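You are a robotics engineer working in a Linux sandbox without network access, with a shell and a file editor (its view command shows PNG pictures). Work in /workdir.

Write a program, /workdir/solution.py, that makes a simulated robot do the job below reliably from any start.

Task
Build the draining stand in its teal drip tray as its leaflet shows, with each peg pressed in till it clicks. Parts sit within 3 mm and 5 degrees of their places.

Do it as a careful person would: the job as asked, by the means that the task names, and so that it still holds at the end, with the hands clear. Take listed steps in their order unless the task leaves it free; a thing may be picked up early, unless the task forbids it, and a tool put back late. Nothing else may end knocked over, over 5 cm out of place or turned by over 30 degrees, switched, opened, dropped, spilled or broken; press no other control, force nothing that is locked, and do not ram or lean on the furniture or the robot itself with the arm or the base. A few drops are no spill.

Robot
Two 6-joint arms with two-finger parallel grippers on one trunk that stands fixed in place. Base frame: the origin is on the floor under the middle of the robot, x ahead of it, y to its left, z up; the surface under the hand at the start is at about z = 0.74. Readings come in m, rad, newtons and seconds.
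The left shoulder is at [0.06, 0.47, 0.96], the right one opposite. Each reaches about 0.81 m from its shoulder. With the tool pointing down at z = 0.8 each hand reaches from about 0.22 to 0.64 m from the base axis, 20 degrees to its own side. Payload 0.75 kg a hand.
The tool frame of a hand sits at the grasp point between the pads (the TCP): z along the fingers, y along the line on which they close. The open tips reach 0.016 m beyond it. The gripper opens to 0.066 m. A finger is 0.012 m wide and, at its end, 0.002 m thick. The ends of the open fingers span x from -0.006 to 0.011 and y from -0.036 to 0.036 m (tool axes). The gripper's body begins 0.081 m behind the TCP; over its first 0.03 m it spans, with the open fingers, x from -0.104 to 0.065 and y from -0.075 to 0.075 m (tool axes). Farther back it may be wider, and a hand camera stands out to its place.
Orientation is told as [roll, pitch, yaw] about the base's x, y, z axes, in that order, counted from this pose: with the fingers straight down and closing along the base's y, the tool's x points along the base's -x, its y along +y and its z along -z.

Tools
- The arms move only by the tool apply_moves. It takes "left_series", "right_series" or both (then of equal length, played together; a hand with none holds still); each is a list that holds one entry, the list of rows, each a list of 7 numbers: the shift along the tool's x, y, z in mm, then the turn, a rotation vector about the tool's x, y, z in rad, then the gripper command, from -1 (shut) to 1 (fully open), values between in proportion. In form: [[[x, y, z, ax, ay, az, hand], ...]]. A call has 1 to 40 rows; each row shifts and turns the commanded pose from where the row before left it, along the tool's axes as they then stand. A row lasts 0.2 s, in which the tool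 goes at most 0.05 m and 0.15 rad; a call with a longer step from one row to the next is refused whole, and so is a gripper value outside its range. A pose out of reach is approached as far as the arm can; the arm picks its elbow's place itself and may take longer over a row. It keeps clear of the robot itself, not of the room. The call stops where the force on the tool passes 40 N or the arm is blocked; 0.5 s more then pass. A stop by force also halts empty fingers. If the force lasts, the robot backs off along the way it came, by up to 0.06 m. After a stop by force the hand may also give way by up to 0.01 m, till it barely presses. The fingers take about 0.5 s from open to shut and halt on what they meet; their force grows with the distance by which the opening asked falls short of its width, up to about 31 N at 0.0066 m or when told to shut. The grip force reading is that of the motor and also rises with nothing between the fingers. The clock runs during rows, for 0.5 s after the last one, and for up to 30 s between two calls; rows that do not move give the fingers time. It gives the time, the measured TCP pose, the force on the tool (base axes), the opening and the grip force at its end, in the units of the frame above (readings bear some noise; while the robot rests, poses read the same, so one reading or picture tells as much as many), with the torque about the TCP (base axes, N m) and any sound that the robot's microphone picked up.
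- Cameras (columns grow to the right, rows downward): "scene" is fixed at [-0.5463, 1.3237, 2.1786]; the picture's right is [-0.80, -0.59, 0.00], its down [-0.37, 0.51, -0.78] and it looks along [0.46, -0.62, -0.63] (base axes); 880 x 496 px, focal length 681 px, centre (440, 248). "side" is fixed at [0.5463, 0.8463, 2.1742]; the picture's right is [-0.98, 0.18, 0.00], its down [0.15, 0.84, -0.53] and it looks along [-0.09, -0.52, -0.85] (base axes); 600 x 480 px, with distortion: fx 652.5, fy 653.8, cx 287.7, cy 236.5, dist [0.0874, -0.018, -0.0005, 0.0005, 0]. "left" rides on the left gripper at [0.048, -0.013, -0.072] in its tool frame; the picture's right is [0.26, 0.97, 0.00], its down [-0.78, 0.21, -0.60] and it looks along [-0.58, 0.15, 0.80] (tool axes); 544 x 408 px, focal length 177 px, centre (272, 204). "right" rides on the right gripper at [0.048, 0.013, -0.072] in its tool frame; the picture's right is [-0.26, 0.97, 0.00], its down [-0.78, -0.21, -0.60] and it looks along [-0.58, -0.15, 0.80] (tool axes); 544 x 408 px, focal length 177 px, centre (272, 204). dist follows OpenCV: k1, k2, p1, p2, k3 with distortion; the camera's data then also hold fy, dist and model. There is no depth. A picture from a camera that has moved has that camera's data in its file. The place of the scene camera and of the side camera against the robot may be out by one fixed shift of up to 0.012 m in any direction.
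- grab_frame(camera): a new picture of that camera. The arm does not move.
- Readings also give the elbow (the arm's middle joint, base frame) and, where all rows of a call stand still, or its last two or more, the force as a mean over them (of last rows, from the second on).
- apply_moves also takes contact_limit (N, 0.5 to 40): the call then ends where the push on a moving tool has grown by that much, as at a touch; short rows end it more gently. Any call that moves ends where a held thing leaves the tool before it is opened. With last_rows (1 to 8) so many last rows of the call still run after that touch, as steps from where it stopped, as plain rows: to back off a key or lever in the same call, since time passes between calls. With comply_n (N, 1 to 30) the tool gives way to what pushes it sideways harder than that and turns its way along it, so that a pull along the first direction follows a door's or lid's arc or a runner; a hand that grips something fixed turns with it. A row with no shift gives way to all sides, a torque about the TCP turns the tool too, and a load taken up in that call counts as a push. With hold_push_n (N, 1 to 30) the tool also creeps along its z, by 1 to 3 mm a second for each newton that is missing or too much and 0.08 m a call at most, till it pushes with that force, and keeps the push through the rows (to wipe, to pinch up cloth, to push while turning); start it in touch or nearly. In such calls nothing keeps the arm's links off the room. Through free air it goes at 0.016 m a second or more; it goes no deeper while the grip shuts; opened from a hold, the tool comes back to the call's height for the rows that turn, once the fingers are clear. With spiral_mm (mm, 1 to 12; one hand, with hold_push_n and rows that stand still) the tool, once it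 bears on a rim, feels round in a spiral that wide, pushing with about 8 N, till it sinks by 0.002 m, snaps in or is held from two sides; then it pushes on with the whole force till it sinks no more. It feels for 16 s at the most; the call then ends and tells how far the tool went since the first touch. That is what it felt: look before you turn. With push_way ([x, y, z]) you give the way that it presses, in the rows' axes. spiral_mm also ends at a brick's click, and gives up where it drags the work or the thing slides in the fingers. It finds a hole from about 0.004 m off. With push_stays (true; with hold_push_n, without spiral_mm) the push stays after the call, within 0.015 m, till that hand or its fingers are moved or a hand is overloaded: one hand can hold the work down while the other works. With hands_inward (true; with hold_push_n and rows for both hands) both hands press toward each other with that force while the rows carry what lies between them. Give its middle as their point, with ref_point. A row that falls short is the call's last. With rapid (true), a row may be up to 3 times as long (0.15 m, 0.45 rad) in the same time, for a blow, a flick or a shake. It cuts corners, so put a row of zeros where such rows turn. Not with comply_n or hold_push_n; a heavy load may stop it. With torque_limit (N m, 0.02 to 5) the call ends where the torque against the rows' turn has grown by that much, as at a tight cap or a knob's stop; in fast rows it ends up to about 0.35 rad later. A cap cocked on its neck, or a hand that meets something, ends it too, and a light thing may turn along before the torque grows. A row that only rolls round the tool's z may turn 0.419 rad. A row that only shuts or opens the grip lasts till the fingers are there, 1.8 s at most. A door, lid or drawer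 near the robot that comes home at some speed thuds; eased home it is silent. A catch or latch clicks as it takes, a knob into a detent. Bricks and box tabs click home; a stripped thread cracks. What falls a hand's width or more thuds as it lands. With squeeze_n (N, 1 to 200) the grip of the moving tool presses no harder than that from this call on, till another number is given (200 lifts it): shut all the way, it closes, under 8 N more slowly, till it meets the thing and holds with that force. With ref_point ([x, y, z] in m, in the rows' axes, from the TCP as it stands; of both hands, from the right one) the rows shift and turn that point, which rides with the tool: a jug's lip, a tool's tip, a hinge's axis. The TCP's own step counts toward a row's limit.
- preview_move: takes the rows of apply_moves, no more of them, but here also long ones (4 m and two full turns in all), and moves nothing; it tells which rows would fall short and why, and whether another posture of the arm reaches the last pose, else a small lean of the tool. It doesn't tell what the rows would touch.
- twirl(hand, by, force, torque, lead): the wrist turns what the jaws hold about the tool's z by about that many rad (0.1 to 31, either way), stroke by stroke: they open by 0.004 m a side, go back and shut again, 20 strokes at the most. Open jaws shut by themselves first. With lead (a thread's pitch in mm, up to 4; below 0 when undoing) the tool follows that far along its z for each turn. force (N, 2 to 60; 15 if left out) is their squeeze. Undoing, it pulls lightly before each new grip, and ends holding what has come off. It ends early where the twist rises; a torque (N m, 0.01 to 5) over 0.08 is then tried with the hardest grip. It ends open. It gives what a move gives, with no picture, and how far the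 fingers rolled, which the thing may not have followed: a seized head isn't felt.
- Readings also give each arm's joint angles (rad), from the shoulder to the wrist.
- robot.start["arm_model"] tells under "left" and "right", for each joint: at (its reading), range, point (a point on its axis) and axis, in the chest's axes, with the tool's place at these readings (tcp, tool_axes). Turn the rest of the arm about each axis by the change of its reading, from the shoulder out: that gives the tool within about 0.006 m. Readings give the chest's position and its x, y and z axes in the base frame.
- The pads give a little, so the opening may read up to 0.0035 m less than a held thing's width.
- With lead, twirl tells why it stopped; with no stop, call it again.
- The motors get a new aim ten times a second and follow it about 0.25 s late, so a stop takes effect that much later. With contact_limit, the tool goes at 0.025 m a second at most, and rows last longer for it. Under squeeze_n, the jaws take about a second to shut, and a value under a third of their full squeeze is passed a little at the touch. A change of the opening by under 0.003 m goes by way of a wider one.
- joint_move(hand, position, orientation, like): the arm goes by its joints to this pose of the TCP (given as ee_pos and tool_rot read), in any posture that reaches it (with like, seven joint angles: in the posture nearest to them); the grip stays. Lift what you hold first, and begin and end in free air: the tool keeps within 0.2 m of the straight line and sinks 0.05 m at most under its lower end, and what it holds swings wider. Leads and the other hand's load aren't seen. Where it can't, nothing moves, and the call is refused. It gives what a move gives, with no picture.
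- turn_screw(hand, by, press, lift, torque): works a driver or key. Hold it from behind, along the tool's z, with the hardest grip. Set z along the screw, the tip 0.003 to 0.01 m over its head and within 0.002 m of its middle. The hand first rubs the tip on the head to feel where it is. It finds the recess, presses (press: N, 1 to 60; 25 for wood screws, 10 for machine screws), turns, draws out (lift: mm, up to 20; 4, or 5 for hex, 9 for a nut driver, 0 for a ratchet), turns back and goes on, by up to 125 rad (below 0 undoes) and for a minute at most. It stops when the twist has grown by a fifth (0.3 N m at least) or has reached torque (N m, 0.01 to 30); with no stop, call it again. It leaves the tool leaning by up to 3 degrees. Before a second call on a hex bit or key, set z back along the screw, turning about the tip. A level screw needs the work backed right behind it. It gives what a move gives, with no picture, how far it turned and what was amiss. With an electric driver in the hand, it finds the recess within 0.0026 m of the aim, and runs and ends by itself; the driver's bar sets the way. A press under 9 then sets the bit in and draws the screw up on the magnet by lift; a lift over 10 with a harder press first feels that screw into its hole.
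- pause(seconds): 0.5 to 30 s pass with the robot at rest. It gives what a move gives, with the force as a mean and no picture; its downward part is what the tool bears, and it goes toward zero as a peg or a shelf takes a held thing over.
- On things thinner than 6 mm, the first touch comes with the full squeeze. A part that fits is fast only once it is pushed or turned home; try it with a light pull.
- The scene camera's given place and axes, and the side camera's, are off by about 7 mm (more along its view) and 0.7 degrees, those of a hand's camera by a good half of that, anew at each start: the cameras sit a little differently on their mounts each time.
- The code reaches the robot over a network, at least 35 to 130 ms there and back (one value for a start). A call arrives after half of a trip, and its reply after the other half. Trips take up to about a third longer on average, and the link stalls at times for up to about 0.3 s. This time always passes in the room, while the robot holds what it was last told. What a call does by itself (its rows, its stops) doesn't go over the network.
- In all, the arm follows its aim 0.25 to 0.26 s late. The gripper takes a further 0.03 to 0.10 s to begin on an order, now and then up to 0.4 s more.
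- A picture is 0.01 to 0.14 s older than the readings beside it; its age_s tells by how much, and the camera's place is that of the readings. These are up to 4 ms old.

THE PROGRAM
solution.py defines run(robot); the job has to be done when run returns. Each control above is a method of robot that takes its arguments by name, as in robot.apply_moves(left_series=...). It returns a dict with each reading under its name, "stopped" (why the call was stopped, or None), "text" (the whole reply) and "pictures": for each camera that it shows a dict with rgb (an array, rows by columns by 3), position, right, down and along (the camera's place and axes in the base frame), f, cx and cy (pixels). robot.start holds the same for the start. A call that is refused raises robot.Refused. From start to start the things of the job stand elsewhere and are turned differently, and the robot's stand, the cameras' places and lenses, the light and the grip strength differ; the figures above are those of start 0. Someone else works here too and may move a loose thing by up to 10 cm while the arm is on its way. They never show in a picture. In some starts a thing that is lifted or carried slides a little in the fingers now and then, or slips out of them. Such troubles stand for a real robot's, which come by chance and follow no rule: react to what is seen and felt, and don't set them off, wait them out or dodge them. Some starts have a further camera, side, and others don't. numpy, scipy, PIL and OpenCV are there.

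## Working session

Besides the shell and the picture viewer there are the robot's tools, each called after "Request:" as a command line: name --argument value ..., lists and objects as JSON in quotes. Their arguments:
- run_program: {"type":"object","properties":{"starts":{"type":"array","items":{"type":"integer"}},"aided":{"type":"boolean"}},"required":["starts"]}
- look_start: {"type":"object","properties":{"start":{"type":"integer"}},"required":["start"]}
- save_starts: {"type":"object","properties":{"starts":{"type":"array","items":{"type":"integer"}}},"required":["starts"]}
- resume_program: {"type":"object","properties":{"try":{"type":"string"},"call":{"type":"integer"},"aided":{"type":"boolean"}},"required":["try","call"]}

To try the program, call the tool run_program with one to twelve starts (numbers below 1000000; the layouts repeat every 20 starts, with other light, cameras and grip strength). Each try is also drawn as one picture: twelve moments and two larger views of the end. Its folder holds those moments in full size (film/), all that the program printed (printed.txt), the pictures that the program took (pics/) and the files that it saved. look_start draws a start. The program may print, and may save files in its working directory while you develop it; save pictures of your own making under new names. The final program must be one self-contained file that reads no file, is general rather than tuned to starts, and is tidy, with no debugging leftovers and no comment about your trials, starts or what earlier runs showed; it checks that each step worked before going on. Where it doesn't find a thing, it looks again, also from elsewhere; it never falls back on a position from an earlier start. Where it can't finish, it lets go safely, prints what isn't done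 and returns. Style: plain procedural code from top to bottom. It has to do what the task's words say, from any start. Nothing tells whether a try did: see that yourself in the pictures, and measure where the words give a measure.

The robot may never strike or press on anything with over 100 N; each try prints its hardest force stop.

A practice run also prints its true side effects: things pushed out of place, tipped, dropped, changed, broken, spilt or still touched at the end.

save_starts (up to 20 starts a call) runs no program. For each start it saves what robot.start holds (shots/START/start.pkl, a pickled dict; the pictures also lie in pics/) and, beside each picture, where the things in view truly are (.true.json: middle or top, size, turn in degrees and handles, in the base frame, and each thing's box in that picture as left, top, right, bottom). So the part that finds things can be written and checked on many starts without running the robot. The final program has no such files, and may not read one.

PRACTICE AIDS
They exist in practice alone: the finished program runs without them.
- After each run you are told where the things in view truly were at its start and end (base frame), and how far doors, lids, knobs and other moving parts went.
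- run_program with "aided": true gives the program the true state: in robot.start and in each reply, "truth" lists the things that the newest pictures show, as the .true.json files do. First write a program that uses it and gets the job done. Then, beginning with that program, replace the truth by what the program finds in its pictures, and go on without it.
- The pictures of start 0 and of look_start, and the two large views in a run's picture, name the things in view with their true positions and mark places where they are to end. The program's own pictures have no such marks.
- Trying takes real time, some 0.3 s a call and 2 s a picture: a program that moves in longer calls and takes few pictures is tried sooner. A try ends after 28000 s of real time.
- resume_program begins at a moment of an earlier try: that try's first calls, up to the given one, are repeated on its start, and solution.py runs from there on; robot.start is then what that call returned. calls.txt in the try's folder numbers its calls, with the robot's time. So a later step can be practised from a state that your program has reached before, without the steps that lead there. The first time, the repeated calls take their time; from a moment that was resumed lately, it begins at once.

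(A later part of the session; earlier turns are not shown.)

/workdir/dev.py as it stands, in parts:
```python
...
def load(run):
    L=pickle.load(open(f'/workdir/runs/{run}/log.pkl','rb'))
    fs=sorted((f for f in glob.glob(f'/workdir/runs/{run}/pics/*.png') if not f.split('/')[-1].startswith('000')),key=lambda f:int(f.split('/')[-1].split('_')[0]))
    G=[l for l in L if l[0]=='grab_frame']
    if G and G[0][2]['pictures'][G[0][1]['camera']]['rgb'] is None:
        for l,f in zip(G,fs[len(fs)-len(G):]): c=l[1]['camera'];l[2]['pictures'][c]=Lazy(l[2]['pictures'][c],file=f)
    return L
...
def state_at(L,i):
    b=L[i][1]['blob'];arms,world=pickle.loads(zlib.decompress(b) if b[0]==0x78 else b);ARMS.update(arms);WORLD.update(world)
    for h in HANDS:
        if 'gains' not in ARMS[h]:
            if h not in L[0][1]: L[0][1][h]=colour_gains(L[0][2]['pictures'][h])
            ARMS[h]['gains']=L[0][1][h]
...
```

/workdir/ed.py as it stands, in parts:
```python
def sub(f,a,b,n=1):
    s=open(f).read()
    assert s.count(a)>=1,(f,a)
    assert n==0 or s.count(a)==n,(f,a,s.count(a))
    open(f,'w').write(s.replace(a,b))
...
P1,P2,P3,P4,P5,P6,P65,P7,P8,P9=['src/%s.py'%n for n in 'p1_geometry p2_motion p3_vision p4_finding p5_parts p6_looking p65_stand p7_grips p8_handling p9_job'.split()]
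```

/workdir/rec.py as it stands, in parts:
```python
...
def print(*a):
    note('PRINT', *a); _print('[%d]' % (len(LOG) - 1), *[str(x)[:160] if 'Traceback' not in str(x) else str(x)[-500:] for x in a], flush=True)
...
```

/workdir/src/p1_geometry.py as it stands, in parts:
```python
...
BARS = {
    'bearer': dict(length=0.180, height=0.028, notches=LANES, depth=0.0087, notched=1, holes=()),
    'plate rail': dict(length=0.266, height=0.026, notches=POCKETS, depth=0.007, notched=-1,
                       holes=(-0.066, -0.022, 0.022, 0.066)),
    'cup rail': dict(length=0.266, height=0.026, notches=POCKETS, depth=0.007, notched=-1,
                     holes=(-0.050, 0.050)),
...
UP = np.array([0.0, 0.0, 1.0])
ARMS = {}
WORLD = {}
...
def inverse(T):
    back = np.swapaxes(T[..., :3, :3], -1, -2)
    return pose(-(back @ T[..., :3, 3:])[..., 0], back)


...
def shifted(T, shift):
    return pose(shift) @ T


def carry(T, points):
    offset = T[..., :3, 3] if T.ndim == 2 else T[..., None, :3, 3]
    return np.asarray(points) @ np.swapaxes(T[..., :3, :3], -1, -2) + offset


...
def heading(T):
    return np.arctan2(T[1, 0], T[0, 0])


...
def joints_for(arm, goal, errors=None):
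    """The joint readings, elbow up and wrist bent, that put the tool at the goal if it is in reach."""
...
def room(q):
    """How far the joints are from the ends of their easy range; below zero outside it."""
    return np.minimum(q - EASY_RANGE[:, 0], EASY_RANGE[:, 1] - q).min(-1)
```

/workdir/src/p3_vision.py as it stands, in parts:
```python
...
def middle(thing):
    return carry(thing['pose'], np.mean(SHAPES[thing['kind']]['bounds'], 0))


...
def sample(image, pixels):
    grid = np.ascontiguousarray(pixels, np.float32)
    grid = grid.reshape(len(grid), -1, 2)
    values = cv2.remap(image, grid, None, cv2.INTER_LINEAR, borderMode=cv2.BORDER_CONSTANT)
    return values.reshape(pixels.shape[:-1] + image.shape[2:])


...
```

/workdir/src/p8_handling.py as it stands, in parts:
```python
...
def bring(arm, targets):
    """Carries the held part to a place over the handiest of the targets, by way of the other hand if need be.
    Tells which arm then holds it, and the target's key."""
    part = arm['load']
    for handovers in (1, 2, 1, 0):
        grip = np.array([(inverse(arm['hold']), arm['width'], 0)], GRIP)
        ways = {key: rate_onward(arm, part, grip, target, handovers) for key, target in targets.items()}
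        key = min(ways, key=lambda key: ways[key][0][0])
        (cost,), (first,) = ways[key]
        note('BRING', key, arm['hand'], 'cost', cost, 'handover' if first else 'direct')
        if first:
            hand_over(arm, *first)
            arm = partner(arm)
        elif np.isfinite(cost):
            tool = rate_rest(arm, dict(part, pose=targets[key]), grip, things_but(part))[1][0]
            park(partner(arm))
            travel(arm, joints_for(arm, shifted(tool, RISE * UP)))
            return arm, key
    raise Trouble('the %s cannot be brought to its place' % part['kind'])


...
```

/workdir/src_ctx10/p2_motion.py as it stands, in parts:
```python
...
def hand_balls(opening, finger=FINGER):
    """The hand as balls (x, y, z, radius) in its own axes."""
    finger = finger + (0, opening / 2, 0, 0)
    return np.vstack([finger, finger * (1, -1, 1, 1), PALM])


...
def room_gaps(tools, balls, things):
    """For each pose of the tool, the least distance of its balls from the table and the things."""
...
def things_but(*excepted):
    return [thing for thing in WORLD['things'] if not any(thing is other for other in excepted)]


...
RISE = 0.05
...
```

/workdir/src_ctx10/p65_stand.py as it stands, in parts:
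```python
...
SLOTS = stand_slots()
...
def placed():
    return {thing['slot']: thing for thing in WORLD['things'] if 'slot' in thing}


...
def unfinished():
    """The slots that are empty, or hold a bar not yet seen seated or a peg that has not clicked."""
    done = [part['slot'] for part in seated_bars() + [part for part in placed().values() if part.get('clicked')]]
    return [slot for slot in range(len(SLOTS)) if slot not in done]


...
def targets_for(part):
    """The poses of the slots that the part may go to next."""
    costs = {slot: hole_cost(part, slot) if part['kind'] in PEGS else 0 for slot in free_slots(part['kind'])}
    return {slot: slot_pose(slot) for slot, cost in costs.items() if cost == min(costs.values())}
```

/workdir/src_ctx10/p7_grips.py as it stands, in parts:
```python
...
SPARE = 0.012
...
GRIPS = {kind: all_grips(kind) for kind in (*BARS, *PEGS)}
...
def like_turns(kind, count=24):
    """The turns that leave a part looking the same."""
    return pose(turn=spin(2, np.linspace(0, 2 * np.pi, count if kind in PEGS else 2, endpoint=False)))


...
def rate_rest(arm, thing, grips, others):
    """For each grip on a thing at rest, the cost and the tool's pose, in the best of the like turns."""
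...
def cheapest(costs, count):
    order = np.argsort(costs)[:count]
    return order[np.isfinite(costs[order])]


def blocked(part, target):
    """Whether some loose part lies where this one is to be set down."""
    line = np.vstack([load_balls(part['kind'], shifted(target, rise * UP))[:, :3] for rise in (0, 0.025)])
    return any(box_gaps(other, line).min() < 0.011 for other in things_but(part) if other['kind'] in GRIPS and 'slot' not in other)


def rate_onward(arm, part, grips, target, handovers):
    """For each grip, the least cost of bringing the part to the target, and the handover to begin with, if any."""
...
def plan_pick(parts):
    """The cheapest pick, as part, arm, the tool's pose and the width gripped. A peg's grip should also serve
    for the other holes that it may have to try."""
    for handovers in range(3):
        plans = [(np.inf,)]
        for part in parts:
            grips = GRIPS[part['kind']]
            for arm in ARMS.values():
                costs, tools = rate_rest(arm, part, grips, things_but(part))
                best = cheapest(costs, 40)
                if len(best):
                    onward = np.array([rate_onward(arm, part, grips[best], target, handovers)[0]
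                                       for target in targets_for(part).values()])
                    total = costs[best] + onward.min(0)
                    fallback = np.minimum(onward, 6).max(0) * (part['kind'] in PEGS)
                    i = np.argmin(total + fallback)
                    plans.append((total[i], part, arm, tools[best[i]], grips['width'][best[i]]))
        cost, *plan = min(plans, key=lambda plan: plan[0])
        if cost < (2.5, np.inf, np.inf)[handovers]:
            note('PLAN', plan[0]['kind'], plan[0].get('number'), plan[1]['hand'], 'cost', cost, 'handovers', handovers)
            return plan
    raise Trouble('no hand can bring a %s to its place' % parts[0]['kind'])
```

```bash
cd /workdir && cat src/p9_job.py rec.py exp_drop.py
```

```text
# ---------------------------------------------------------------- finding things, and finding them again

def look_over(points, count):
    """Pictures of the points, taken by the nearer arms from above all that may stand on the table."""
    views = []
    for arm in ARMS.values():
        near = points[size(points - arm['shoulder']) < size(points - partner(arm)['shoulder']) + 0.1]
        if len(near) > 0.3 * len(points):
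            park(partner(arm))
            views += survey(arm, near, max(3, round(count * len(near) / len(points))), 0.925)
    if not views:
        raise Trouble('no hand can get a view')
    return views


def around(thing, reach):
    x, y, _ = middle(thing)
    return table_points((max(x - reach, 0.22), min(x + reach, 0.72)), (max(y - reach, -0.52), min(y + reach, 0.6)))


def find_tray_again():
    tray = WORLD['tray']
    views = look_over(around(tray, 0.2), 5)
    fits = []
    for guess in filter(None, (dict(tray), spot_tray(views))):
        set_tray(nearest_like(tray, guess['pose']))
        fits.append(fit(tray, views, (0.015, 0.015, 0.001, 0.002, 0.002, 0.08), (12, 8, 4, 2, 2), WORLD['things'], seated_bars()))
    set_tray(max(fits, key=lambda found: found['met'])['pose'])
    see_stand(views)
    tray['doubted'] = False


def locate(views):
    """Finds in the pictures what is lost: pegs that stand in the holder or in a hole, and parts that lie about."""
    def wanted():
        return [part['kind'] for part in WORLD['lost']]

    def take(found):
        for each in found:
            alike = [part for part in WORLD['lost'] if part['kind'] == each['kind']]
            part = min(alike, key=lambda part: size(middle(part) - middle(each)) if 'pose' in part else 9)
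            part.update(pose=each['pose'], sunk=each.get('sunk'))
            WORLD['lost'] = [other for other in WORLD['lost'] if other is not part]
            WORLD['things'].append(part)
            note('FOUND', part['kind'], middle(part) * 1000, 'met', each['met'], 'merit', merit(each), 'up', part['pose'][2, :3] * 10)
            if part['sunk'] and hole_under(part) is not None:
                settle(part, hole_under(part))

    if any(kind in PEGS for kind in wanted()):
        holes = [shifted(slot_pose(slot), 0.003 * UP) for kind in set(wanted()) & set(PEGS) for slot in free_slots(kind)
                 if SLOTS[slot]['on'][0] in placed()]
        take(find_standing_pegs(views, wanted(), WORLD['things'], holes))
    if wanted():
        take(find_lying(views, wanted(), WORLD['things']))


def number_pegs():
    """Numbers the pegs row by row toward the long ones, and notes where their holder stands."""
    pegs = [thing for thing in WORLD['things'] if thing['kind'] in PEGS]
    feet = np.array([peg['pose'][:2, 3] for peg in pegs])
    centre = feet.mean(0)
    along = np.linalg.svd(feet - centre)[2][0]
    along *= np.sign(sum((foot - centre) @ along for foot, peg in zip(feet, pegs) if peg['kind'] == 'long peg'))
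    order = np.argsort((feet - centre) @ (along + 0.4 * along[::-1] * (1, -1)))
    for number, i in enumerate(order):
        pegs[i]['number'] = number
    WORLD['things'].append(dict(kind='holder', pose=flat_pose(*centre, TABLE, np.arctan2(along[1], along[0]))))


def find_lost():
    """Looks for what is lost round where it was last and, if that has failed, all over the table."""
    part = WORLD['lost'][0]
    near = 'pose' in part and WORLD['streak'] % 3 != 2
    points = around(part, 0.2) if near else table_points((0.22, 0.72), (-0.52, 0.6))
    views = look_over(points, 7 if near else 16)
    if near and size(middle(part) - middle(WORLD['tray'])) < 0.2:
        see_stand(views)
    locate(views)
    if any(other is part for other in WORLD['lost']):
        raise Trouble('the %s is not found' % part['kind'])


def find_load(arm):
    """Looks at the held part anew and, if that has failed, with the tray behind it."""
    arm['hold'] = squared(arm['load'], arm['hold'])
    views = survey(arm, around(WORLD['tray'], 0.05), 1, 0.93) if WORLD['streak'] > 1 else []
    see_load(arm, views[0] if views else look(arm))


def get_ready():
    """Finds the tray, measures the arms on it and looks over the table."""
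    robot, platform = WORLD['robot'], dict(kind='platform', pose=pose((0, 0, TABLE)))
    unseen = [dict(kind='unseen back', pose=pose((0.62, 0, TABLE), spin(1, 0.3))), dict(kind='unseen side', pose=platform['pose'])]
    WORLD['things'] = [platform, *unseen]
    tray = spot_tray([make_view(robot.grab_frame(camera=name)['pictures'][name]) for name in robot.start['pictures']])
    tray = tray or spot_tray(look_over(table_points((0.22, 0.72), (-0.4, 0.4)), 6))
    if tray is None:
        raise Trouble('the tray is not found')
    unseen[0]['pose'][0, 3] = corners(tray)[:, 0].max() + 0.04
    WORLD['things'].append(tray)
    views = calibrate(tray)
    if tray['pose'][:3, 1] @ (tray['pose'][:3, 3] - ARMS['right']['shoulder']) < 0:
        tray['pose'] = tray['pose'] @ pose(turn=spin(2, np.pi))
    views += survey(ARMS['right'], table_points((0.24, 0.68), (-0.48, -0.05)), 6, 0.9)
    park(ARMS['right'])
    views += survey(ARMS['left'], table_points((0.22, 0.70), (-0.1, 0.58)), 10)
    WORLD.update(tray=tray, things=[platform, tray, find_leaflet(views) or unseen[0]],
                 lost=[dict(kind=slot['kind'], tried=[]) for slot in SLOTS])
    locate(views)


# ---------------------------------------------------------------- the job

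def next_step():
    """Does whatever is due next, going by what is known of the table."""
    if 'tray' not in WORLD:
        return get_ready()
    kind = SLOTS[unfinished()[0]]['kind']
    loaded = [arm for arm in ARMS.values() if arm['load']]
    unchecked = [part for part in placed().values() if part.get('unchecked')]
    unpressed = [part for slot, part in placed().items() if slot in unfinished()]
    if WORLD['tray'].get('doubted'):
        find_tray_again()
    elif loaded and WORLD['streak'] > 3:
        put_down(loaded[0])
    elif loaded:
        if WORLD['streak']:
            find_load(loaded[0])
        arm, slot = bring(loaded[0], targets_for(loaded[0]['load']))
        (place_peg if SLOTS[slot]['kind'] in PEGS else place_bar)(arm, slot)
    elif WORLD['lost']:
        find_lost()
    elif not any(thing['kind'] == 'holder' for thing in WORLD['things']):
        number_pegs()
    elif unchecked:
        check_bar(unchecked[0], look_over(around(unchecked[0], 0.1), 3))
    elif unpressed:
        press_home(unpressed[0])
    else:
        parts = [thing for thing in WORLD['things'] if thing['kind'] == kind and 'slot' not in thing]
        if kind in PEGS:
            parts = [sorted(parts, key=lambda peg: peg['number'])[WORLD['setbacks'] // 3 % len(parts)]]
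        pick(*plan_pick(parts))


def recover():
    """Brings both hands to a safe state after a step has failed. A peg that may stick in a hole is left there."""
    feel_loads()
    for arm in ARMS.values():
        if arm['load'] and arm['load']['kind'] in PEGS and hole_under(arm['load']) is not None:
            arm['load']['clicked'] = WORLD['click']
            release(arm, hole_under(arm['load']))
        elif not arm['load'] and arm['opening'] > 0.005:
            set_grip(arm, (arm['grip'] + 1) * WIDEST / 2)
    for arm in sorted(ARMS.values(), key=lambda arm: arm['load'] is not None):
        back_off(arm)


def put_down(arm):
    """Sets the held part down where it was first picked up or, failing that, straight below."""
    part = arm['load']
    over_home = attempt(lambda: bring(arm, {'home': part['home']}))
    for arm in ARMS.values():
        if arm['load']:
            tools = shifted(tool_pose(arm), np.arange(0, 0.3, 0.005)[:, None] * -UP)
            clear = np.cumprod(clearance(arm, joints_for(arm, tools)) > 0.005)
            glide(arm, tools[max(clear.sum() - 1, 0)])
            goal = nearest_like(part, part['home']) if over_home else shifted(part['pose'], -0.06 * UP)
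            lower(arm, goal, arm['hold'], (0.002, 0.002, 0))
            let_go(arm)
            back_off(arm)
            lose(part)


def attempt(step):
    """Tells whether a step went through; if not, prints why."""
    try:
        step()
        return True
    except (Trouble, WORLD['robot'].Refused) as trouble:
        print('Setback:', trouble)
        return False


def inspect():
    """Looks at the stand from a few places and prints what is not seen in its place."""
    views = look_over(around(WORLD['tray'], 0.12), 4)
    tray = see_stand(views)
    for slot, part in placed().items():
        found = fit_resting(part, views, things_but(part))
        note('FINAL', slot, misfit(found, tray @ SLOTS[slot]['seat']) * 1000)
        if found['met'] < 0.4 or misfit(found, tray @ SLOTS[slot]['seat']) > 0.005:
            print('A %s is not seen in its place.' % part['kind'])


def run(robot):
    WORLD.clear()
    WORLD.update(robot=robot, chance=np.random.default_rng(1), things=[], lost=[], click=False, setbacks=0, streak=0)
    ARMS.update({hand: new_arm(robot.start, hand) for hand in HANDS})
    work()


def work():
    for _ in range(150):
        left = len(unfinished())
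        if left == 0 or WORLD['setbacks'] > 14:
            break
        if attempt(next_step):
            WORLD.update(streak=0, setbacks=0 if len(unfinished()) < left else WORLD['setbacks'])
        else:
            WORLD.update(streak=WORLD['streak'] + 1, setbacks=WORLD['setbacks'] + 1)
            attempt(recover) or attempt(recover)
    for arm in ARMS.values():
        if arm['load']:
            attempt(lambda: put_down(arm))
    if unfinished():
        print('Not done:', ', '.join(SLOTS[slot]['kind'] for slot in unfinished()))
    elif attempt(inspect):
        print('The stand is built, and every peg has clicked.')
    for arm in ARMS.values():
        attempt(lambda: park(arm))


# ---- development only
import pickle, time, traceback, base64, sys, zlib
np.set_printoptions(linewidth=220, suppress=True, precision=1)
LOG, NOTES = [], []
CAP, MAXSET = 2700, 16
class Capped(Exception): pass
def note(*a):
    NOTES.append(' '.join(['[%d]' % (len(LOG) - 1)] + [str(np.round(x, 2) if isinstance(x, (float, np.floating)) else x) for x in a]))
_print = print
def print(*a):
    note('PRINT', *a); _print('[%d]' % (len(LOG) - 1), *[str(x)[:160] if 'Traceback' not in str(x) else str(x)[-500:] for x in a], flush=True)
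def blob():
    return zlib.compress(pickle.dumps((ARMS, {k: v for k, v in WORLD.items() if k not in ('robot', 'views')})), 1)
def slim(o):
    return dict(o, pictures={k: dict(p, rgb=None) for k, p in o.get('pictures', {}).items()})
class Rec:
    def __init__(s, robot):
        s.r = robot; LOG.append(('start', {}, robot.start)); s.start = robot.start; s.Refused = robot.Refused
    def __getattr__(s, n):
        f = getattr(s.r, n)
        def g(**k):
            if LOG[-1][2].get('time_s', 0) - s.start['time_s'] > CAP or sum('Setback' in x for x in NOTES) > MAXSET: raise Capped()
            b = blob()
            o = f(**k)
            LOG.append((n, dict(k, blob=b), slim(o)))
            if n == 'apply_moves':
                x = [l for l in o['text'].split('\n') if not l.startswith(('left_', 'right_', 'chest', 'time_s')) and 'joints allow' not in l and 'truth' not in l[:8]]
                if x: (note if x == ['heard: snap'] else print)('REPLY', x)
            return o
        return g
def restore(robot):
    arms, world = pickle.loads(zlib.decompress(base64.b64decode(STATE)))
    ARMS.update(arms); WORLD.update(world, robot=robot)
    for a in ARMS.values(): take_reading(a, robot.start)
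_run = run
def run(robot):
    t0, w0 = time.process_time(), time.time()
    try: _run(Rec(robot))
    except Capped: print('CAPPED', unfinished())
    except Exception: print(traceback.format_exc())
    finally:
        LOG.append(('end', dict(blob=blob()), {}))
        pickle.dump(LOG, open('log.pkl', 'wb'))
        open('notes.txt', 'w').write('\n'.join(NOTES) + '\n')
        print('sim %.0f' % max(l[2].get('time_s', 0) for l in LOG), 'cpu %.0f wall %.0f calls %d pictures %d' % (time.process_time() - t0, time.time() - w0, len(LOG), sum(l[0] == 'grab_frame' for l in LOG)))


# ---- development only: the fingers open by themselves while bars are carried
_play, _pick, DROPS = play, pick, dict(picks=0)
def pick(*plan):
    if 'dice' not in DROPS:
        DROPS['dice'] = np.random.default_rng(int(abs(WORLD['robot'].start['left_ee_pos'][0] * 1e4 + WORLD['robot'].start['right_ee_pos'][1] * 1e6)))
        DROPS['when'] = list(DROPS['dice'].choice(7, 3, replace=False))
    DROPS['left'] = int(DROPS['dice'].choice([1, 2, 2, 2, 3])) if DROPS['picks'] in DROPS['when'] and plan[0]['kind'] in BARS else -1
    DROPS['picks'] += 1
    _pick(*plan)
def play(arm, aims):
    if arm['load'] and DROPS.get('left', -1) > 0:
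        DROPS['left'] -= 1
        if DROPS['left'] == 0:
            _play(arm, aims[:max(1, int(len(aims) * DROPS['dice'].uniform(0.5, 1.0)))])
            print('DROP', arm['load']['kind'], arm['hand'], middle(arm['load']) * 1000)
            set_grip(arm, arm['width'] + 0.012)
            set_grip(arm, 0)
            arm['aim'] = arm['q'].copy()
            feel_loads()
    _play(arm, aims)
```

```bash
cd /workdir && awk -F'[][]' '$2>=60 && $2<=200' runs/045_start154/notes.txt | cut -c1-200 | head -90; cat dev.py sh.py; cat t59.py
```

```text
[88] FOUND long peg [ 558.6 -359.6  818.3] met 0.83 merit 0.81 up [-0.  0. 10.]
[88] FOUND long peg [ 559.1 -313.9  818. ] met 0.83 merit 0.81 up [ 0. -0. 10.]
[88] FOUND short peg [ 415.1 -358.8  792.2] met 0.95 merit 0.93 up [-0. -0. 10.]
[88] FOUND short peg [ 415.5 -312.6  792.2] met 0.95 merit 0.92 up [-0.  0. 10.]
[88] FOUND short peg [ 463.5 -313.4  792.2] met 0.94 merit 0.91 up [ 0. -0. 10.]
[88] FOUND short peg [ 367.5 -312.   792.7] met 0.94 merit 0.91 up [-0.  0. 10.]
[88] FOUND short peg [ 463.  -359.4  792.6] met 0.89 merit 0.86 up [-0. -0. 10.]
[88] FOUND short peg [ 511.3 -360.1  792.5] met 0.88 merit 0.86 up [ 0. -0. 10.]
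[88] FOUND short peg [ 367.  -358.   792.5] met 0.86 merit 0.84 up [-0.  0. 10.]
[88] FOUND short peg [ 511.2 -313.5  792.9] met 0.82 merit 0.8 up [ 0. -0. 10.]
[88] FOUND bearer [468.5 202.9 762.8] met 0.92 merit 0.89 up [ 0.   0.1 10. ]
[88] FOUND bearer [390.3 103.  758.2] met 0.83 merit 0.81 up [0.4 1.3 9.9]
[88] FOUND cup rail [461.2 302.6 762.7] met 0.94 merit 0.92 up [ 0.   0.1 10. ]
[88] FOUND plate rail [464.9 252.8 762.3] met 0.91 merit 0.89 up [ 0.   0.1 10. ]
[88] FOUND plate rail [467.6 429.4 759.5] met 0.88 merit 0.85 up [-0.4  0.2 10. ]
[88] PLAN bearer None left cost 1.46 handovers 0
[92] part 0.96 95 0.96 [ 0.5 -0.2 -1.  -0.6 -7.4  4.1]
[94] part 0.97 180 1.0 [ 0.2 -0.1 -0.  -0.6  3.1 -0.3]
[96] part 0.95 264 0.94 [ 0.  -0.  -0.  -3.4  0.7 -0.5]
[96] miss [ 0.  -0.6  0.1  8.8  0.8 -4.6]
[97] closed 19.2 of 20.0
[99] load 0 0.98 92 [-1.1 -0.6  0.1 -4.  -2.5 -5.8]
[99] BRING 0 left cost 0.87 direct
[100] PRINT DROP bearer left [427.4 106.2 882.2]
[102] PRINT Setback: the bearer has slipped out of the fingers
[122] FOUND bearer [444.5  39.3 770.1] met 0.9 merit 0.87 up [1.4 9.8 1.4]
[122] PLAN bearer None left cost 2.76 handovers 1
[126] part 0.97 73 0.97 [ 0.8  1.3  0.  -0.3 -7.3  1.2]
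[128] part 0.84 146 0.89 [-0.  -0.3  0.5 -5.7  5.7  0.7]
[130] part 0.8 251 0.88 [ 0.2 -0.2  0.  -8.7 -2.5 -1.4]
[130] miss [-0.3 -0.5 -0.7 -5.1  1.4  3.9]
[131] closed 19.3 of 20.0
[133] load 1 0.73 131 [ 0.4  0.8  0.4  8.1 -0.5  8.6]
[133] BRING 0 left cost 1.0 direct
[134] PRINT DROP bearer left [ 354.  -111.2  871.5]
[136] PRINT Setback: the bearer has slipped out of the fingers
[156] stand 0.83 1343 [-0.3 -0.4 -0.2 -2.3 -0.2  0.1]
[156] FOUND bearer [ 357.5 -110.8  778.3] met 0.91 merit 0.88 up [1.4 0.8 9.9]
[156] PLAN bearer None right cost 0.99 handovers 0
[159] part 0.94 92 0.94 [-0.2 -0.8 -2.2  2.9  8.5  2.8]
[161] part 0.9 187 0.91 [ 0.1  0.1  0.2  2.5  0.8 -0.5]
[163] part 0.9 290 0.91 [ 0.1  0.1  0.1  2.8  0.9 -0.5]
[163] miss [ 0.   1.  -1.7  2.  -2.9  4.4]
[164] closed 19.3 of 20.0
[166] load 0 0.9 107 [ 0.7 -0.7  0.1  1.4 -3.1 -1.8]
[166] BRING 0 right cost 0.87 direct
[168] load 0 0.88 105 [-0.  -0.1 -0.1  0.8  0.2 -0.6]
[168] stand 0.96 126 [ 0.4  0.2 -0.5  0.1 -3.2  0.9]
[170] load 1 0.89 99 [   0.4    0.1    3.7    2.4 -105.3    3.4]
[170] stand 0.93 127 [ 0.1 -0.  -0.5  2.  -2.9 -0.4]
[172] load 1 0.92 100 [  0.3  -0.1   3.    0.2 -97.5  -3.7]
[172] stand 0.95 134 [-0.2  0.  -0.5  2.1 -3.1  0.4]
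[174] load 1 0.93 96 [   0.3   -0.1    3.5    0.8 -104.5   -0.3]
[174] stand 0.95 137 [ 0.  -0.1 -0.2  1.8 -2.7 -0.3]
[179] load 1 0.9 97 [  0.3   0.1   2.1   0.5 -59.4   2. ]
[179] stand 0.95 132 [-0.1 -0.  -0.5  2.8 -3.   0.2]
[179] HEIGHT [  -0.6   -0.2   14.4    0.9 -158.     1.5] F 13.03
[182] load 1 0.71 88 [  0.4  -0.    3.2   1.4 -95.1  -1.7]
[182] stand 0.94 155 [ 0.1  0.2 -0.2  1.1 -3.   0.2]
[184] load 1 0.8 69 [   0.5    0.1    3.6    1.6 -103.1    0.1]
[184] stand 0.95 164 [-0.2 -0.1 -0.2  1.7 -3.7  0.6]
[186] load 1 0.83 54 [  0.4   0.    3.1   0.6 -97.9   1.2]
[186] stand 0.99 158 [-0.  -0.2 -0.3  2.1 -6.   2.3]
[191] load 0 0.88 55 [ -0.   -0.1   2.1   1.4 -67.7   3. ]
[191] stand 1.0 126 [ 0.2  0.1 -0.5  0.8 -3.9 -2. ]
[191] HEIGHT [  -1.     0.1   13.3    3.1 -148.9    5.2] F 12.07
[192] PRINT Setback: the way is beyond the right arm
[194] load 0 0.94 71 [ 0.  -0.9  0.1  2.8  1.3 -2.6]
[194] BRING 0 right cost 3.31 handover
[197] load 0 0.95 80 [ 0.1  0.   0.5  3.6 -5.8  3.2]
[199] part 0.92 52 0.92 [   1.5    1.9    4.2   -1.2 -132.4   22.9]
# offline helpers
import pickle,glob,sys,time
import numpy as np,cv2
np.set_printoptions(linewidth=200,suppress=True,precision=2)
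for _f in sorted(glob.glob('/workdir/src/p*.py')): exec(compile(open(_f).read(),_f,'exec'))
import zlib
class Lazy(dict):
    def __getitem__(s,k): return cv2.imread(dict.__getitem__(s,'file'))[...,::-1].copy() if k=='rgb' else dict.__getitem__(s,k)
def load(run):
    L=pickle.load(open(f'/workdir/runs/{run}/log.pkl','rb'))
    fs=sorted((f for f in glob.glob(f'/workdir/runs/{run}/pics/*.png') if not f.split('/')[-1].startswith('000')),key=lambda f:int(f.split('/')[-1].split('_')[0]))
    G=[l for l in L if l[0]=='grab_frame']
    if G and G[0][2]['pictures'][G[0][1]['camera']]['rgb'] is None:
        for l,f in zip(G,fs[len(fs)-len(G):]): c=l[1]['camera'];l[2]['pictures'][c]=Lazy(l[2]['pictures'][c],file=f)
    return L
def draw(view,things,others=(),sc=2,rot=True,reach=3,crop=None):
    im=np.clip(view['image']*200,0,255).astype(np.uint8)[...,::-1].copy()
    im[(view['free']<=0),2]+=40
    im=cv2.resize(im,None,fx=sc,fy=sc,interpolation=cv2.INTER_CUBIC)
    for t in things:
        P,S=edge_marks(t,view,[o for o in others if o is not t])
        if not len(P): continue
        px,n=edge_pixels(t,view,P)
        f,sh=find_edges(view,S,px,n,reach)
        for p,a,b in zip(px,f,sh):
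            c=(0,255,0) if abs(a)<0.9 and b>0.012 else (0,0,255)
            cv2.circle(im,tuple(int(x) for x in np.round(((p+0.5)*sc-0.5)*16)),int(16*max(0.6,sc*0.35)),c,-1,cv2.LINE_AA,4)
    if crop: im=im[int(crop[1]*sc):int(crop[3]*sc),int(crop[0]*sc):int(crop[2]*sc)]
    return im[::-1,::-1].copy() if rot else im
def sheet(ims,cols,out='v/a.png',labels=None):
    h=max(i.shape[0] for i in ims);w=max(i.shape[1] for i in ims);M=np.zeros((-(-len(ims)//cols)*h,cols*w,3),np.uint8)
    for k,i in enumerate(ims):
        i=i.copy()
        if labels: cv2.putText(i,str(labels[k]),(3,14),0,0.5,(0,255,255),1)
        M[(k//cols)*h:(k//cols)*h+i.shape[0],(k%cols)*w:(k%cols)*w+i.shape[1]]=i
    cv2.imwrite('/workdir/'+out,M)
def views_of(L):
    for h in HANDS: ARMS[h]=new_arm(L[0][2],h)
    V=[]
    for i,(n,k,r) in enumerate(L):
        if n=='grab_frame':
            c=k['camera'];V.append(make_view(r['pictures'][c],ARMS.get(c)));V[-1]['call']=i;V[-1]['tag']=k.get('tag')
        elif 'left_ee_pos' in r:
            for h in HANDS: take_reading(ARMS[h],r)
    return V
import json
def replay(L,first=0,last=None):
    """views of a recorded run, placed with the last errors of the run"""
    for h in HANDS: ARMS[h]=new_arm(L[0][2],h);ARMS[h]['errors']=[l for l in L if l[0]=='apply_moves'][-1][1]['state'][h]['errors']
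    V=[]
    for i,(n,k,r) in enumerate(L[:last]):
        if n=='grab_frame':
            if i<first: continue
            c=k['camera'];V.append(make_view(r['pictures'][c],ARMS.get(c)));V[-1].update(call=i,tag=k.get('tag'),state=k['state'])
        elif 'left_ee_pos' in r:
            for h in HANDS: take_reading(ARMS[h],r)
    return V
def truth(s):
    th={}
    for f in glob.glob(f'/workdir/shots/{s%20}/pics/*.true.json'):
        for t in json.load(open(f))['things']: th[(t['name'],tuple(t['centre']))]=t
    return list(th.values())
SURVEYS=['008_start0','008_start1','008_start2']+['010_start%d'%s for s in (24,29,31,32,33,34,35)]
def note(*a): print(*a)

def state_at(L,i):
    b=L[i][1]['blob'];arms,world=pickle.loads(zlib.decompress(b) if b[0]==0x78 else b);ARMS.update(arms);WORLD.update(world)
    for h in HANDS:
        if 'gains' not in ARMS[h]:
            if h not in L[0][1]: L[0][1][h]=colour_gains(L[0][2]['pictures'][h])
            ARMS[h]['gains']=L[0][1][h]
def view_at(L,i):
    state_at(L,i);c=L[i][1]['camera'];return make_view(L[i][2]['pictures'][c],ARMS.get(c))
def shown(L,i,sc=2,crop=None,after=True):
    v=view_at(L,i)
    if after: state_at(L,i+1)
    th=WORLD['things']
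    return draw(v,[t for t in th if t['kind'] in ('tray',*BARS,*PEGS)],th,sc,crop=crop)
from dev import *
# sh.py RUN cols scale calls... [:x0,y0,x1,y1]
L=load(sys.argv[1]);crop=None;cs=[]
for a in sys.argv[4:]:
    if a[0]==':': crop=list(map(int,a[1:].split(',')))
    else: cs.append(int(a))
sheet([shown(L,c,float(sys.argv[3]),crop) for c in cs],int(sys.argv[2]),labels=cs)
# why can a lying peg not be picked?  t59.py RUN CALL
from dev import *
import dev
def report(run,call):
    L=load(run);state_at(L,min(call,len(L)-1));WORLD['setbacks']=0
    for p in WORLD['things']:
        if p['kind'] in PEGS and not p.get('sunk'):
            T=[t for l in L[:call] for t in (l[2].get('truth') or []) if p['kind'] in t['name']][-12:]
            t=min(T,key=lambda t:size(middle(p)-t['centre'])) if T else None
            print(run,p['kind'],'mid',middle(p)*1000,'axis',p['pose'][:3,2],'in tray',carry(inverse(WORLD['tray']['pose']),middle(p))*1000,'truth',t and (t['centre'],t.get('tilt')))
            grips=GRIPS[p['kind']]
            for arm in ARMS.values():
                tools=p['pose']@like_turns(p['kind'])[:,None]@grips['pose']
                q=joints_for(arm,tools);ease=np.minimum(room(q),room(joints_for(arm,shifted(tools,RISE*UP)))+0.03)
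                ok=(ease>0.02)&(tools[...,2,2]<-0.4);out=[]
                if ok.any():
                    for th in [None]+things_but(p):
                        g=np.min([room_gaps(shifted(tools[ok],r*UP),hand_balls(0.013+SPARE),[th] if th else []) for r in (0,RISE/3,RISE)],0)
                        if th is None: base=g>0.0005;out.append('table:%d'%base.sum())
                        elif (g>0.0005).sum()<base.sum(): out.append('%s:%d'%(th['kind'],(g>0.0005).sum()))
                c=rate_rest(arm,p,grips,things_but(p))[0]
                print('   ',arm['hand'],'reach',ok.sum(),*out,'| grips',np.isfinite(c).sum())
for a in sys.argv[1:]:
    r,c=a.split(':');report('044_start'+r,int(c))
```

```bash
cd /workdir && python3 sh.py 045_start154 2 1.3 168 170 179 186 && python3 - <<'E'
from dev import *
L=load('045_start154')
for c in (88,100,121,122,133,135,155,156,168,179,199):
    T=L[c][2].get('truth')
    if T: print(c,[(t['name'],np.round(np.array(t['centre'])*1000).tolist(),t.get('turn')) for t in T if 'bearer' in t['name'] or 'tray' in t['name']])
state_at(L,168)
for t in WORLD['things']:
    if t['kind'] in BARS or t['kind']=='tray': print(t['kind'],middle(t)*1000,np.degrees(heading(t['pose'])))
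E
```

```text
88 [('drip tray', [445.0, -94.0, 747.0], None), ('cross bearer', [462.0, 199.0, 762.0], None), ('cross bearer', [383.0, 100.0, 759.0], None)]
100 [('drip tray', [445.0, -94.0, 747.0], None), ('cross bearer', [420.0, 105.0, 882.0], None), ('cross bearer', [383.0, 100.0, 759.0], None)]
121 [('drip tray', [445.0, -94.0, 747.0], None), ('cross bearer', [437.0, 36.0, 770.0], None), ('cross bearer', [383.0, 100.0, 759.0], None)]
122 [('drip tray', [445.0, -94.0, 747.0], None), ('cross bearer', [437.0, 36.0, 770.0], None), ('cross bearer', [383.0, 100.0, 759.0], None)]
133 [('drip tray', [445.0, -94.0, 747.0], None), ('cross bearer', [442.0, 27.0, 789.0], None), ('cross bearer', [382.0, 99.0, 808.0], None)]
135 [('drip tray', [445.0, -94.0, 747.0], None), ('cross bearer', [415.0, -49.0, 759.0], None), ('cross bearer', [350.0, -114.0, 777.0], None)]
155 [('drip tray', [445.0, -94.0, 747.0], None), ('cross bearer', [415.0, -49.0, 759.0], None), ('cross bearer', [350.0, -114.0, 777.0], None)]
156 [('drip tray', [445.0, -94.0, 747.0], None), ('cross bearer', [415.0, -49.0, 759.0], None), ('cross bearer', [350.0, -114.0, 777.0], None)]
168 [('drip tray', [445.0, -94.0, 747.0], None), ('cross bearer', [415.0, -49.0, 759.0], None), ('cross bearer', [338.0, -106.0, 808.0], None)]
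179 [('drip tray', [445.0, -94.0, 747.0], None), ('cross bearer', [413.0, -49.0, 760.0], None), ('cross bearer', [340.0, -105.0, 773.0], None)]
199 [('drip tray', [445.0, -94.0, 747.0], None), ('cross bearer', [411.0, -43.0, 760.0], None), ('cross bearer', [325.0, -78.0, 986.0], None)]
tray [452.19 -90.58 747.  ] 5.958072498869689
cup rail [461.23 302.58 762.67] 4.348028414120663
plate rail [464.95 252.84 762.27] 4.343002255611612
plate rail [467.65 429.36 759.48] 140.51391622199645
bearer [444.53  39.31 770.06] 137.80935829416785
bearer [ 346.77 -102.51  807.47] 96.0322497146337
```

View /workdir/v/a.png

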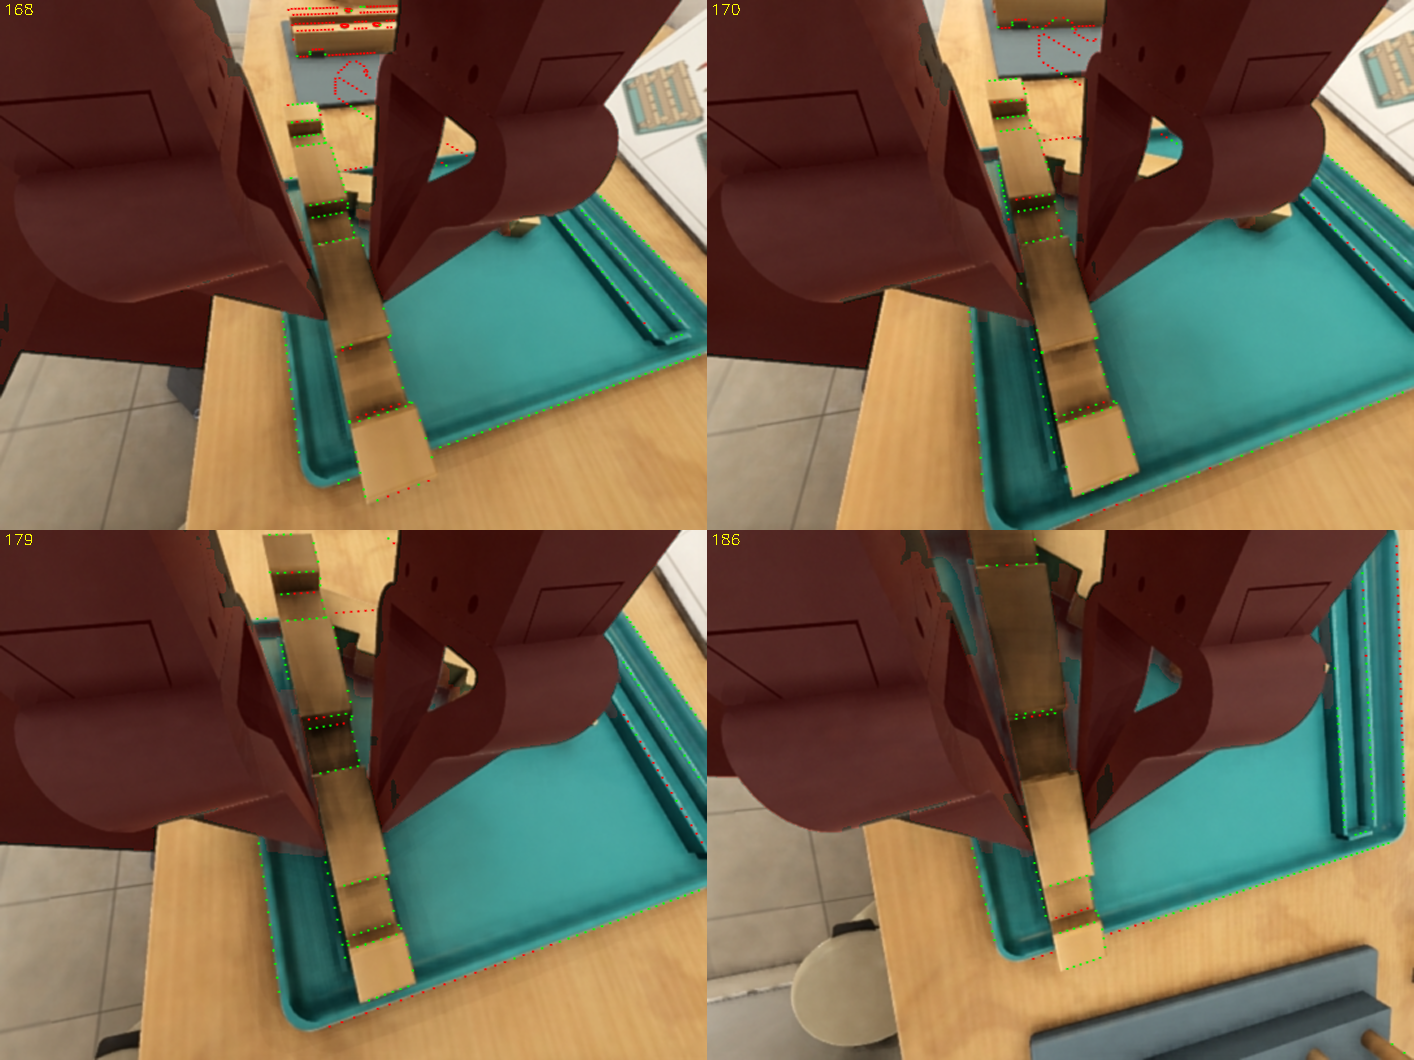

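```bash
cd /workdir && cat > t64.py <<'E'
# why can a lying bar not be picked?  t64.py RUN:CALL
from dev import *
def report(run,call):
    L=load(run);state_at(L,min(call,len(L)-1));WORLD['setbacks']=0
    kind=SLOTS[unfinished()[0]]['kind']
    print('tray',WORLD['tray']['pose'][:2,3]*1000,np.degrees(heading(WORLD['tray']['pose'])),'placed',list(placed()))
    for t in WORLD['things']:
        if t['kind'] in BARS or t['kind']=='leaflet': print('   ',t['kind'],middle(t)*1000,np.degrees(heading(t['pose'])),t['pose'][2,:3],t.get('slot'))
    for p in WORLD['things']:
        if p['kind']==kind and 'slot' not in p:
            print(run,p['kind'],'mid',middle(p)*1000,'axes',p['pose'][2,:3],'in tray',carry(inverse(WORLD['tray']['pose']),middle(p))*1000)
            print('   blocked',[blocked(p,t) for t in targets_for(p).values()])
            grips=GRIPS[p['kind']]
            for arm in ARMS.values():
                tools=p['pose']@like_turns(p['kind'])[:,None]@grips['pose']
                q=joints_for(arm,tools);ease=np.minimum(room(q),room(joints_for(arm,shifted(tools,RISE*UP)))+0.03)
                ok=(ease>0.02)&(tools[...,2,2]<-0.4);out=[]
                w=np.broadcast_to(grips['width'],ok.shape)[ok]
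                if ok.any():
                    for th in [None]+things_but(p):
                        g=np.min([room_gaps(shifted(tools[ok],r*UP),hand_balls(w.max()+SPARE),[th] if th else []) for r in (0,RISE/3,RISE)],0)
                        if th is None: base=g>0.0005;out.append('table:%d'%base.sum())
                        elif (g>0.0005).sum()<base.sum(): out.append('%s:%d(max %.1f)'%(th['kind'],(g>0.0005).sum(),g.max()*1000))
                c=rate_rest(arm,p,grips,things_but(p))[0]
                print('   ',arm['hand'],'reach',ok.sum(),*out,'| grips',np.isfinite(c).sum())
                best=cheapest(c,40)
                if len(best):
                    for h in range(3): print('      handovers',h,[np.min(rate_onward(arm,p,grips[best],t,h)[0]) for t in targets_for(p).values()])
for a in sys.argv[1:]:
    r,c=a.split(':');report(r,int(c))
E
grep -n "no hand" runs/045_start141/notes.txt | head -2; grep -n "no hand" runs/045_start142/notes.txt | head -2; python3 t64.py 045_start141:9999 045_start142:209
```

```text
122:[319] PRINT Setback: no hand can bring a cup rail to its place
123:[320] PRINT Setback: no hand can bring a cup rail to its place
60:[209] PRINT Setback: no hand can bring a bearer to its place
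61:[211] PRINT Setback: no hand can bring a bearer to its place
tray [400.98  -2.32] -87.42350960785024 placed [1, 0, 2, 3]
    leaflet [738.45  -2.28 834.39] -0.9999999999999998 [-0.44  0.    0.9 ] None
    bearer [ 406.7  -106.47  758.5 ] 2.587436770212218 [0. 0. 1.] 1
    bearer [395.6  102.28 758.5 ] 2.8645799136741967 [0. 0. 1.] 0
    plate rail [338.79  -4.4  770.5 ] 92.86319509483155 [0. 0. 1.] 2
    plate rail [400.67  -2.09 770.5 ] 93.00679387956859 [0. 0. 1.] 3
    cup rail [518.39  13.41 759.31] 94.11540555330414 [ 0.03  0.81 -0.58] None
045_start141 cup rail mid [518.39  13.41 759.31] axes [ 0.03  0.81 -0.58] in tray [-10.43 118.01  19.31]
   blocked [False]
    left reach 47 table:0 | grips 0
    right reach 38 table:0 | grips 0
tray [476.15 -15.61] -83.84780188352701 placed [0]
    leaflet [778.45  69.72 834.39] -0.9999999999999998 [-0.44  0.    0.9 ] None
    plate rail [460.36 313.36 761.78] 177.56919551970122 [0.   0.01 1.  ] None
    plate rail [505.69 442.63 760.11] 11.037721982841031 [-0.04 -0.14  0.99] None
    bearer [464.92  89.22 759.36] -173.78264834352376 [-0.01  0.01  1.  ] 0
    cup rail [462.49 363.51 762.05] 177.52625333751212 [ 0. -0.  1.] None
    bearer [482.39 164.18 755.17] 6.51919191894784 [-0. -0. -1.] None
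045_start142 bearer mid [482.39 164.18 755.17] axes [-0. -0. -1.] in tray [-178.09   25.48   15.17]
   blocked [False]
    left reach 54 table:54 | grips 35
      handovers 0 [np.float64(inf)]
      handovers 1 [np.float64(inf)]
      handovers 2 [np.float64(inf)]
    right reach 0 | grips 0
```

```bash
cd /workdir && cp -r src src_ctx11 && cat ed.py && python3 - <<'E'
from ed import *
sub(P3,'''    grid = np.ascontiguousarray(pixels, np.float32)
    grid = grid.reshape(len(grid), -1, 2)
    values = cv2.remap(image, grid, None, cv2.INTER_LINEAR, borderMode=cv2.BORDER_CONSTANT)
    return values.reshape(pixels.shape[:-1] + image.shape[2:])
''','''    shape = pixels.shape[:-1] + image.shape[2:]
    if pixels.size == 0:
        return np.zeros(shape)
    grid = np.ascontiguousarray(pixels, np.float32).reshape(len(pixels), -1, 2)
    return cv2.remap(image, grid, None, cv2.INTER_LINEAR, borderMode=cv2.BORDER_CONSTANT).reshape(shape)
''')
sub(P7,'''    for handovers in range(3):
        plans = [(np.inf,)]
        for part in parts:
            grips = GRIPS[part['kind']]
''','''    for handovers in range(4):
        plans = [(np.inf,)]
        for part in parts:
            grips, covered = GRIPS[part['kind']], blocked(part, shifted(part['pose'], 0.01 * UP))
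''')
sub(P7,"total = costs[best] + onward.min(0)\n","total = costs[best] + onward.min(0) + 4 * covered\n")
sub(P7,"if cost < (2.5, np.inf, np.inf)[handovers]:","if cost < (np.inf if handovers else 2.5):")
sub(P8,"for handovers in (1, 2, 1, 0):","for handovers in (1, 2, 3, 2, 1, 0):")
E
python3 t64.py 045_start142:209 | tail -6; cat > t65.py <<'E'
from dev import *
import time
for a in sys.argv[1:]:
    r,c=a.split(':');L=load(r);state_at(L,min(int(c),len(L)-1));WORLD['setbacks']=0
    kind=SLOTS[unfinished()[0]]['kind'];t=time.time()
    try: p=plan_pick([x for x in WORLD['things'] if x['kind']==kind and 'slot' not in x]);print(middle(p[0])*1000)
    except Trouble as e: print(e)
    print(a,time.time()-t)
E
python3 t65.py 045_start142:209 045_start154:123 045_start141:9999
```

```text
def sub(f,a,b,n=1):
    s=open(f).read()
    assert s.count(a)>=1,(f,a)
    assert n==0 or s.count(a)==n,(f,a,s.count(a))
    open(f,'w').write(s.replace(a,b))
def between(f,a,b,new):
    s=open(f).read();i=s.index(a);j=s.index(b,i) if b else len(s)
    open(f,'w').write(s[:i]+new+s[j:])
P1,P2,P3,P4,P5,P6,P65,P7,P8,P9=['src/%s.py'%n for n in 'p1_geometry p2_motion p3_vision p4_finding p5_parts p6_looking p65_stand p7_grips p8_handling p9_job'.split()]
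   blocked [False]
    left reach 54 table:54 | grips 35
      handovers 0 [np.float64(inf)]
      handovers 1 [np.float64(inf)]
      handovers 2 [np.float64(inf)]
    right reach 0 | grips 0
PLAN bearer None left cost 4.420209408501513 handovers 3
[482.39 164.18 755.17]
045_start142:209 3.116222620010376
PLAN bearer None left cost 2.4633110836726635 handovers 1
[444.53  39.31 770.06]
045_start154:123 1.827077865600586
no hand can bring a cup rail to its place
045_start141:9999 0.6440460681915283
```

```bash
cd /workdir && diff -r src_ctx11 src
```

```text
diff -r src_ctx11/p3_vision.py src/p3_vision.py
219,222c219,223
<     grid = np.ascontiguousarray(pixels, np.float32)
<     grid = grid.reshape(len(grid), -1, 2)
<     values = cv2.remap(image, grid, None, cv2.INTER_LINEAR, borderMode=cv2.BORDER_CONSTANT)
<     return values.reshape(pixels.shape[:-1] + image.shape[2:])
---
>     shape = pixels.shape[:-1] + image.shape[2:]
>     if pixels.size == 0:
>         return np.zeros(shape)
>     grid = np.ascontiguousarray(pixels, np.float32).reshape(len(pixels), -1, 2)
>     return cv2.remap(image, grid, None, cv2.INTER_LINEAR, borderMode=cv2.BORDER_CONSTANT).reshape(shape)
diff -r src_ctx11/p7_grips.py src/p7_grips.py
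155c155
<     for handovers in range(3):
---
>     for handovers in range(4):
158c158
<             grips = GRIPS[part['kind']]
---
>             grips, covered = GRIPS[part['kind']], blocked(part, shifted(part['pose'], 0.01 * UP))
165c165
<                     total = costs[best] + onward.min(0)
---
>                     total = costs[best] + onward.min(0) + 4 * covered
170c170
<         if cost < (2.5, np.inf, np.inf)[handovers]:
---
>         if cost < (np.inf if handovers else 2.5):
diff -r src_ctx11/p8_handling.py src/p8_handling.py
175c175
<     for handovers in (1, 2, 1, 0):
---
>     for handovers in (1, 2, 3, 2, 1, 0):
```

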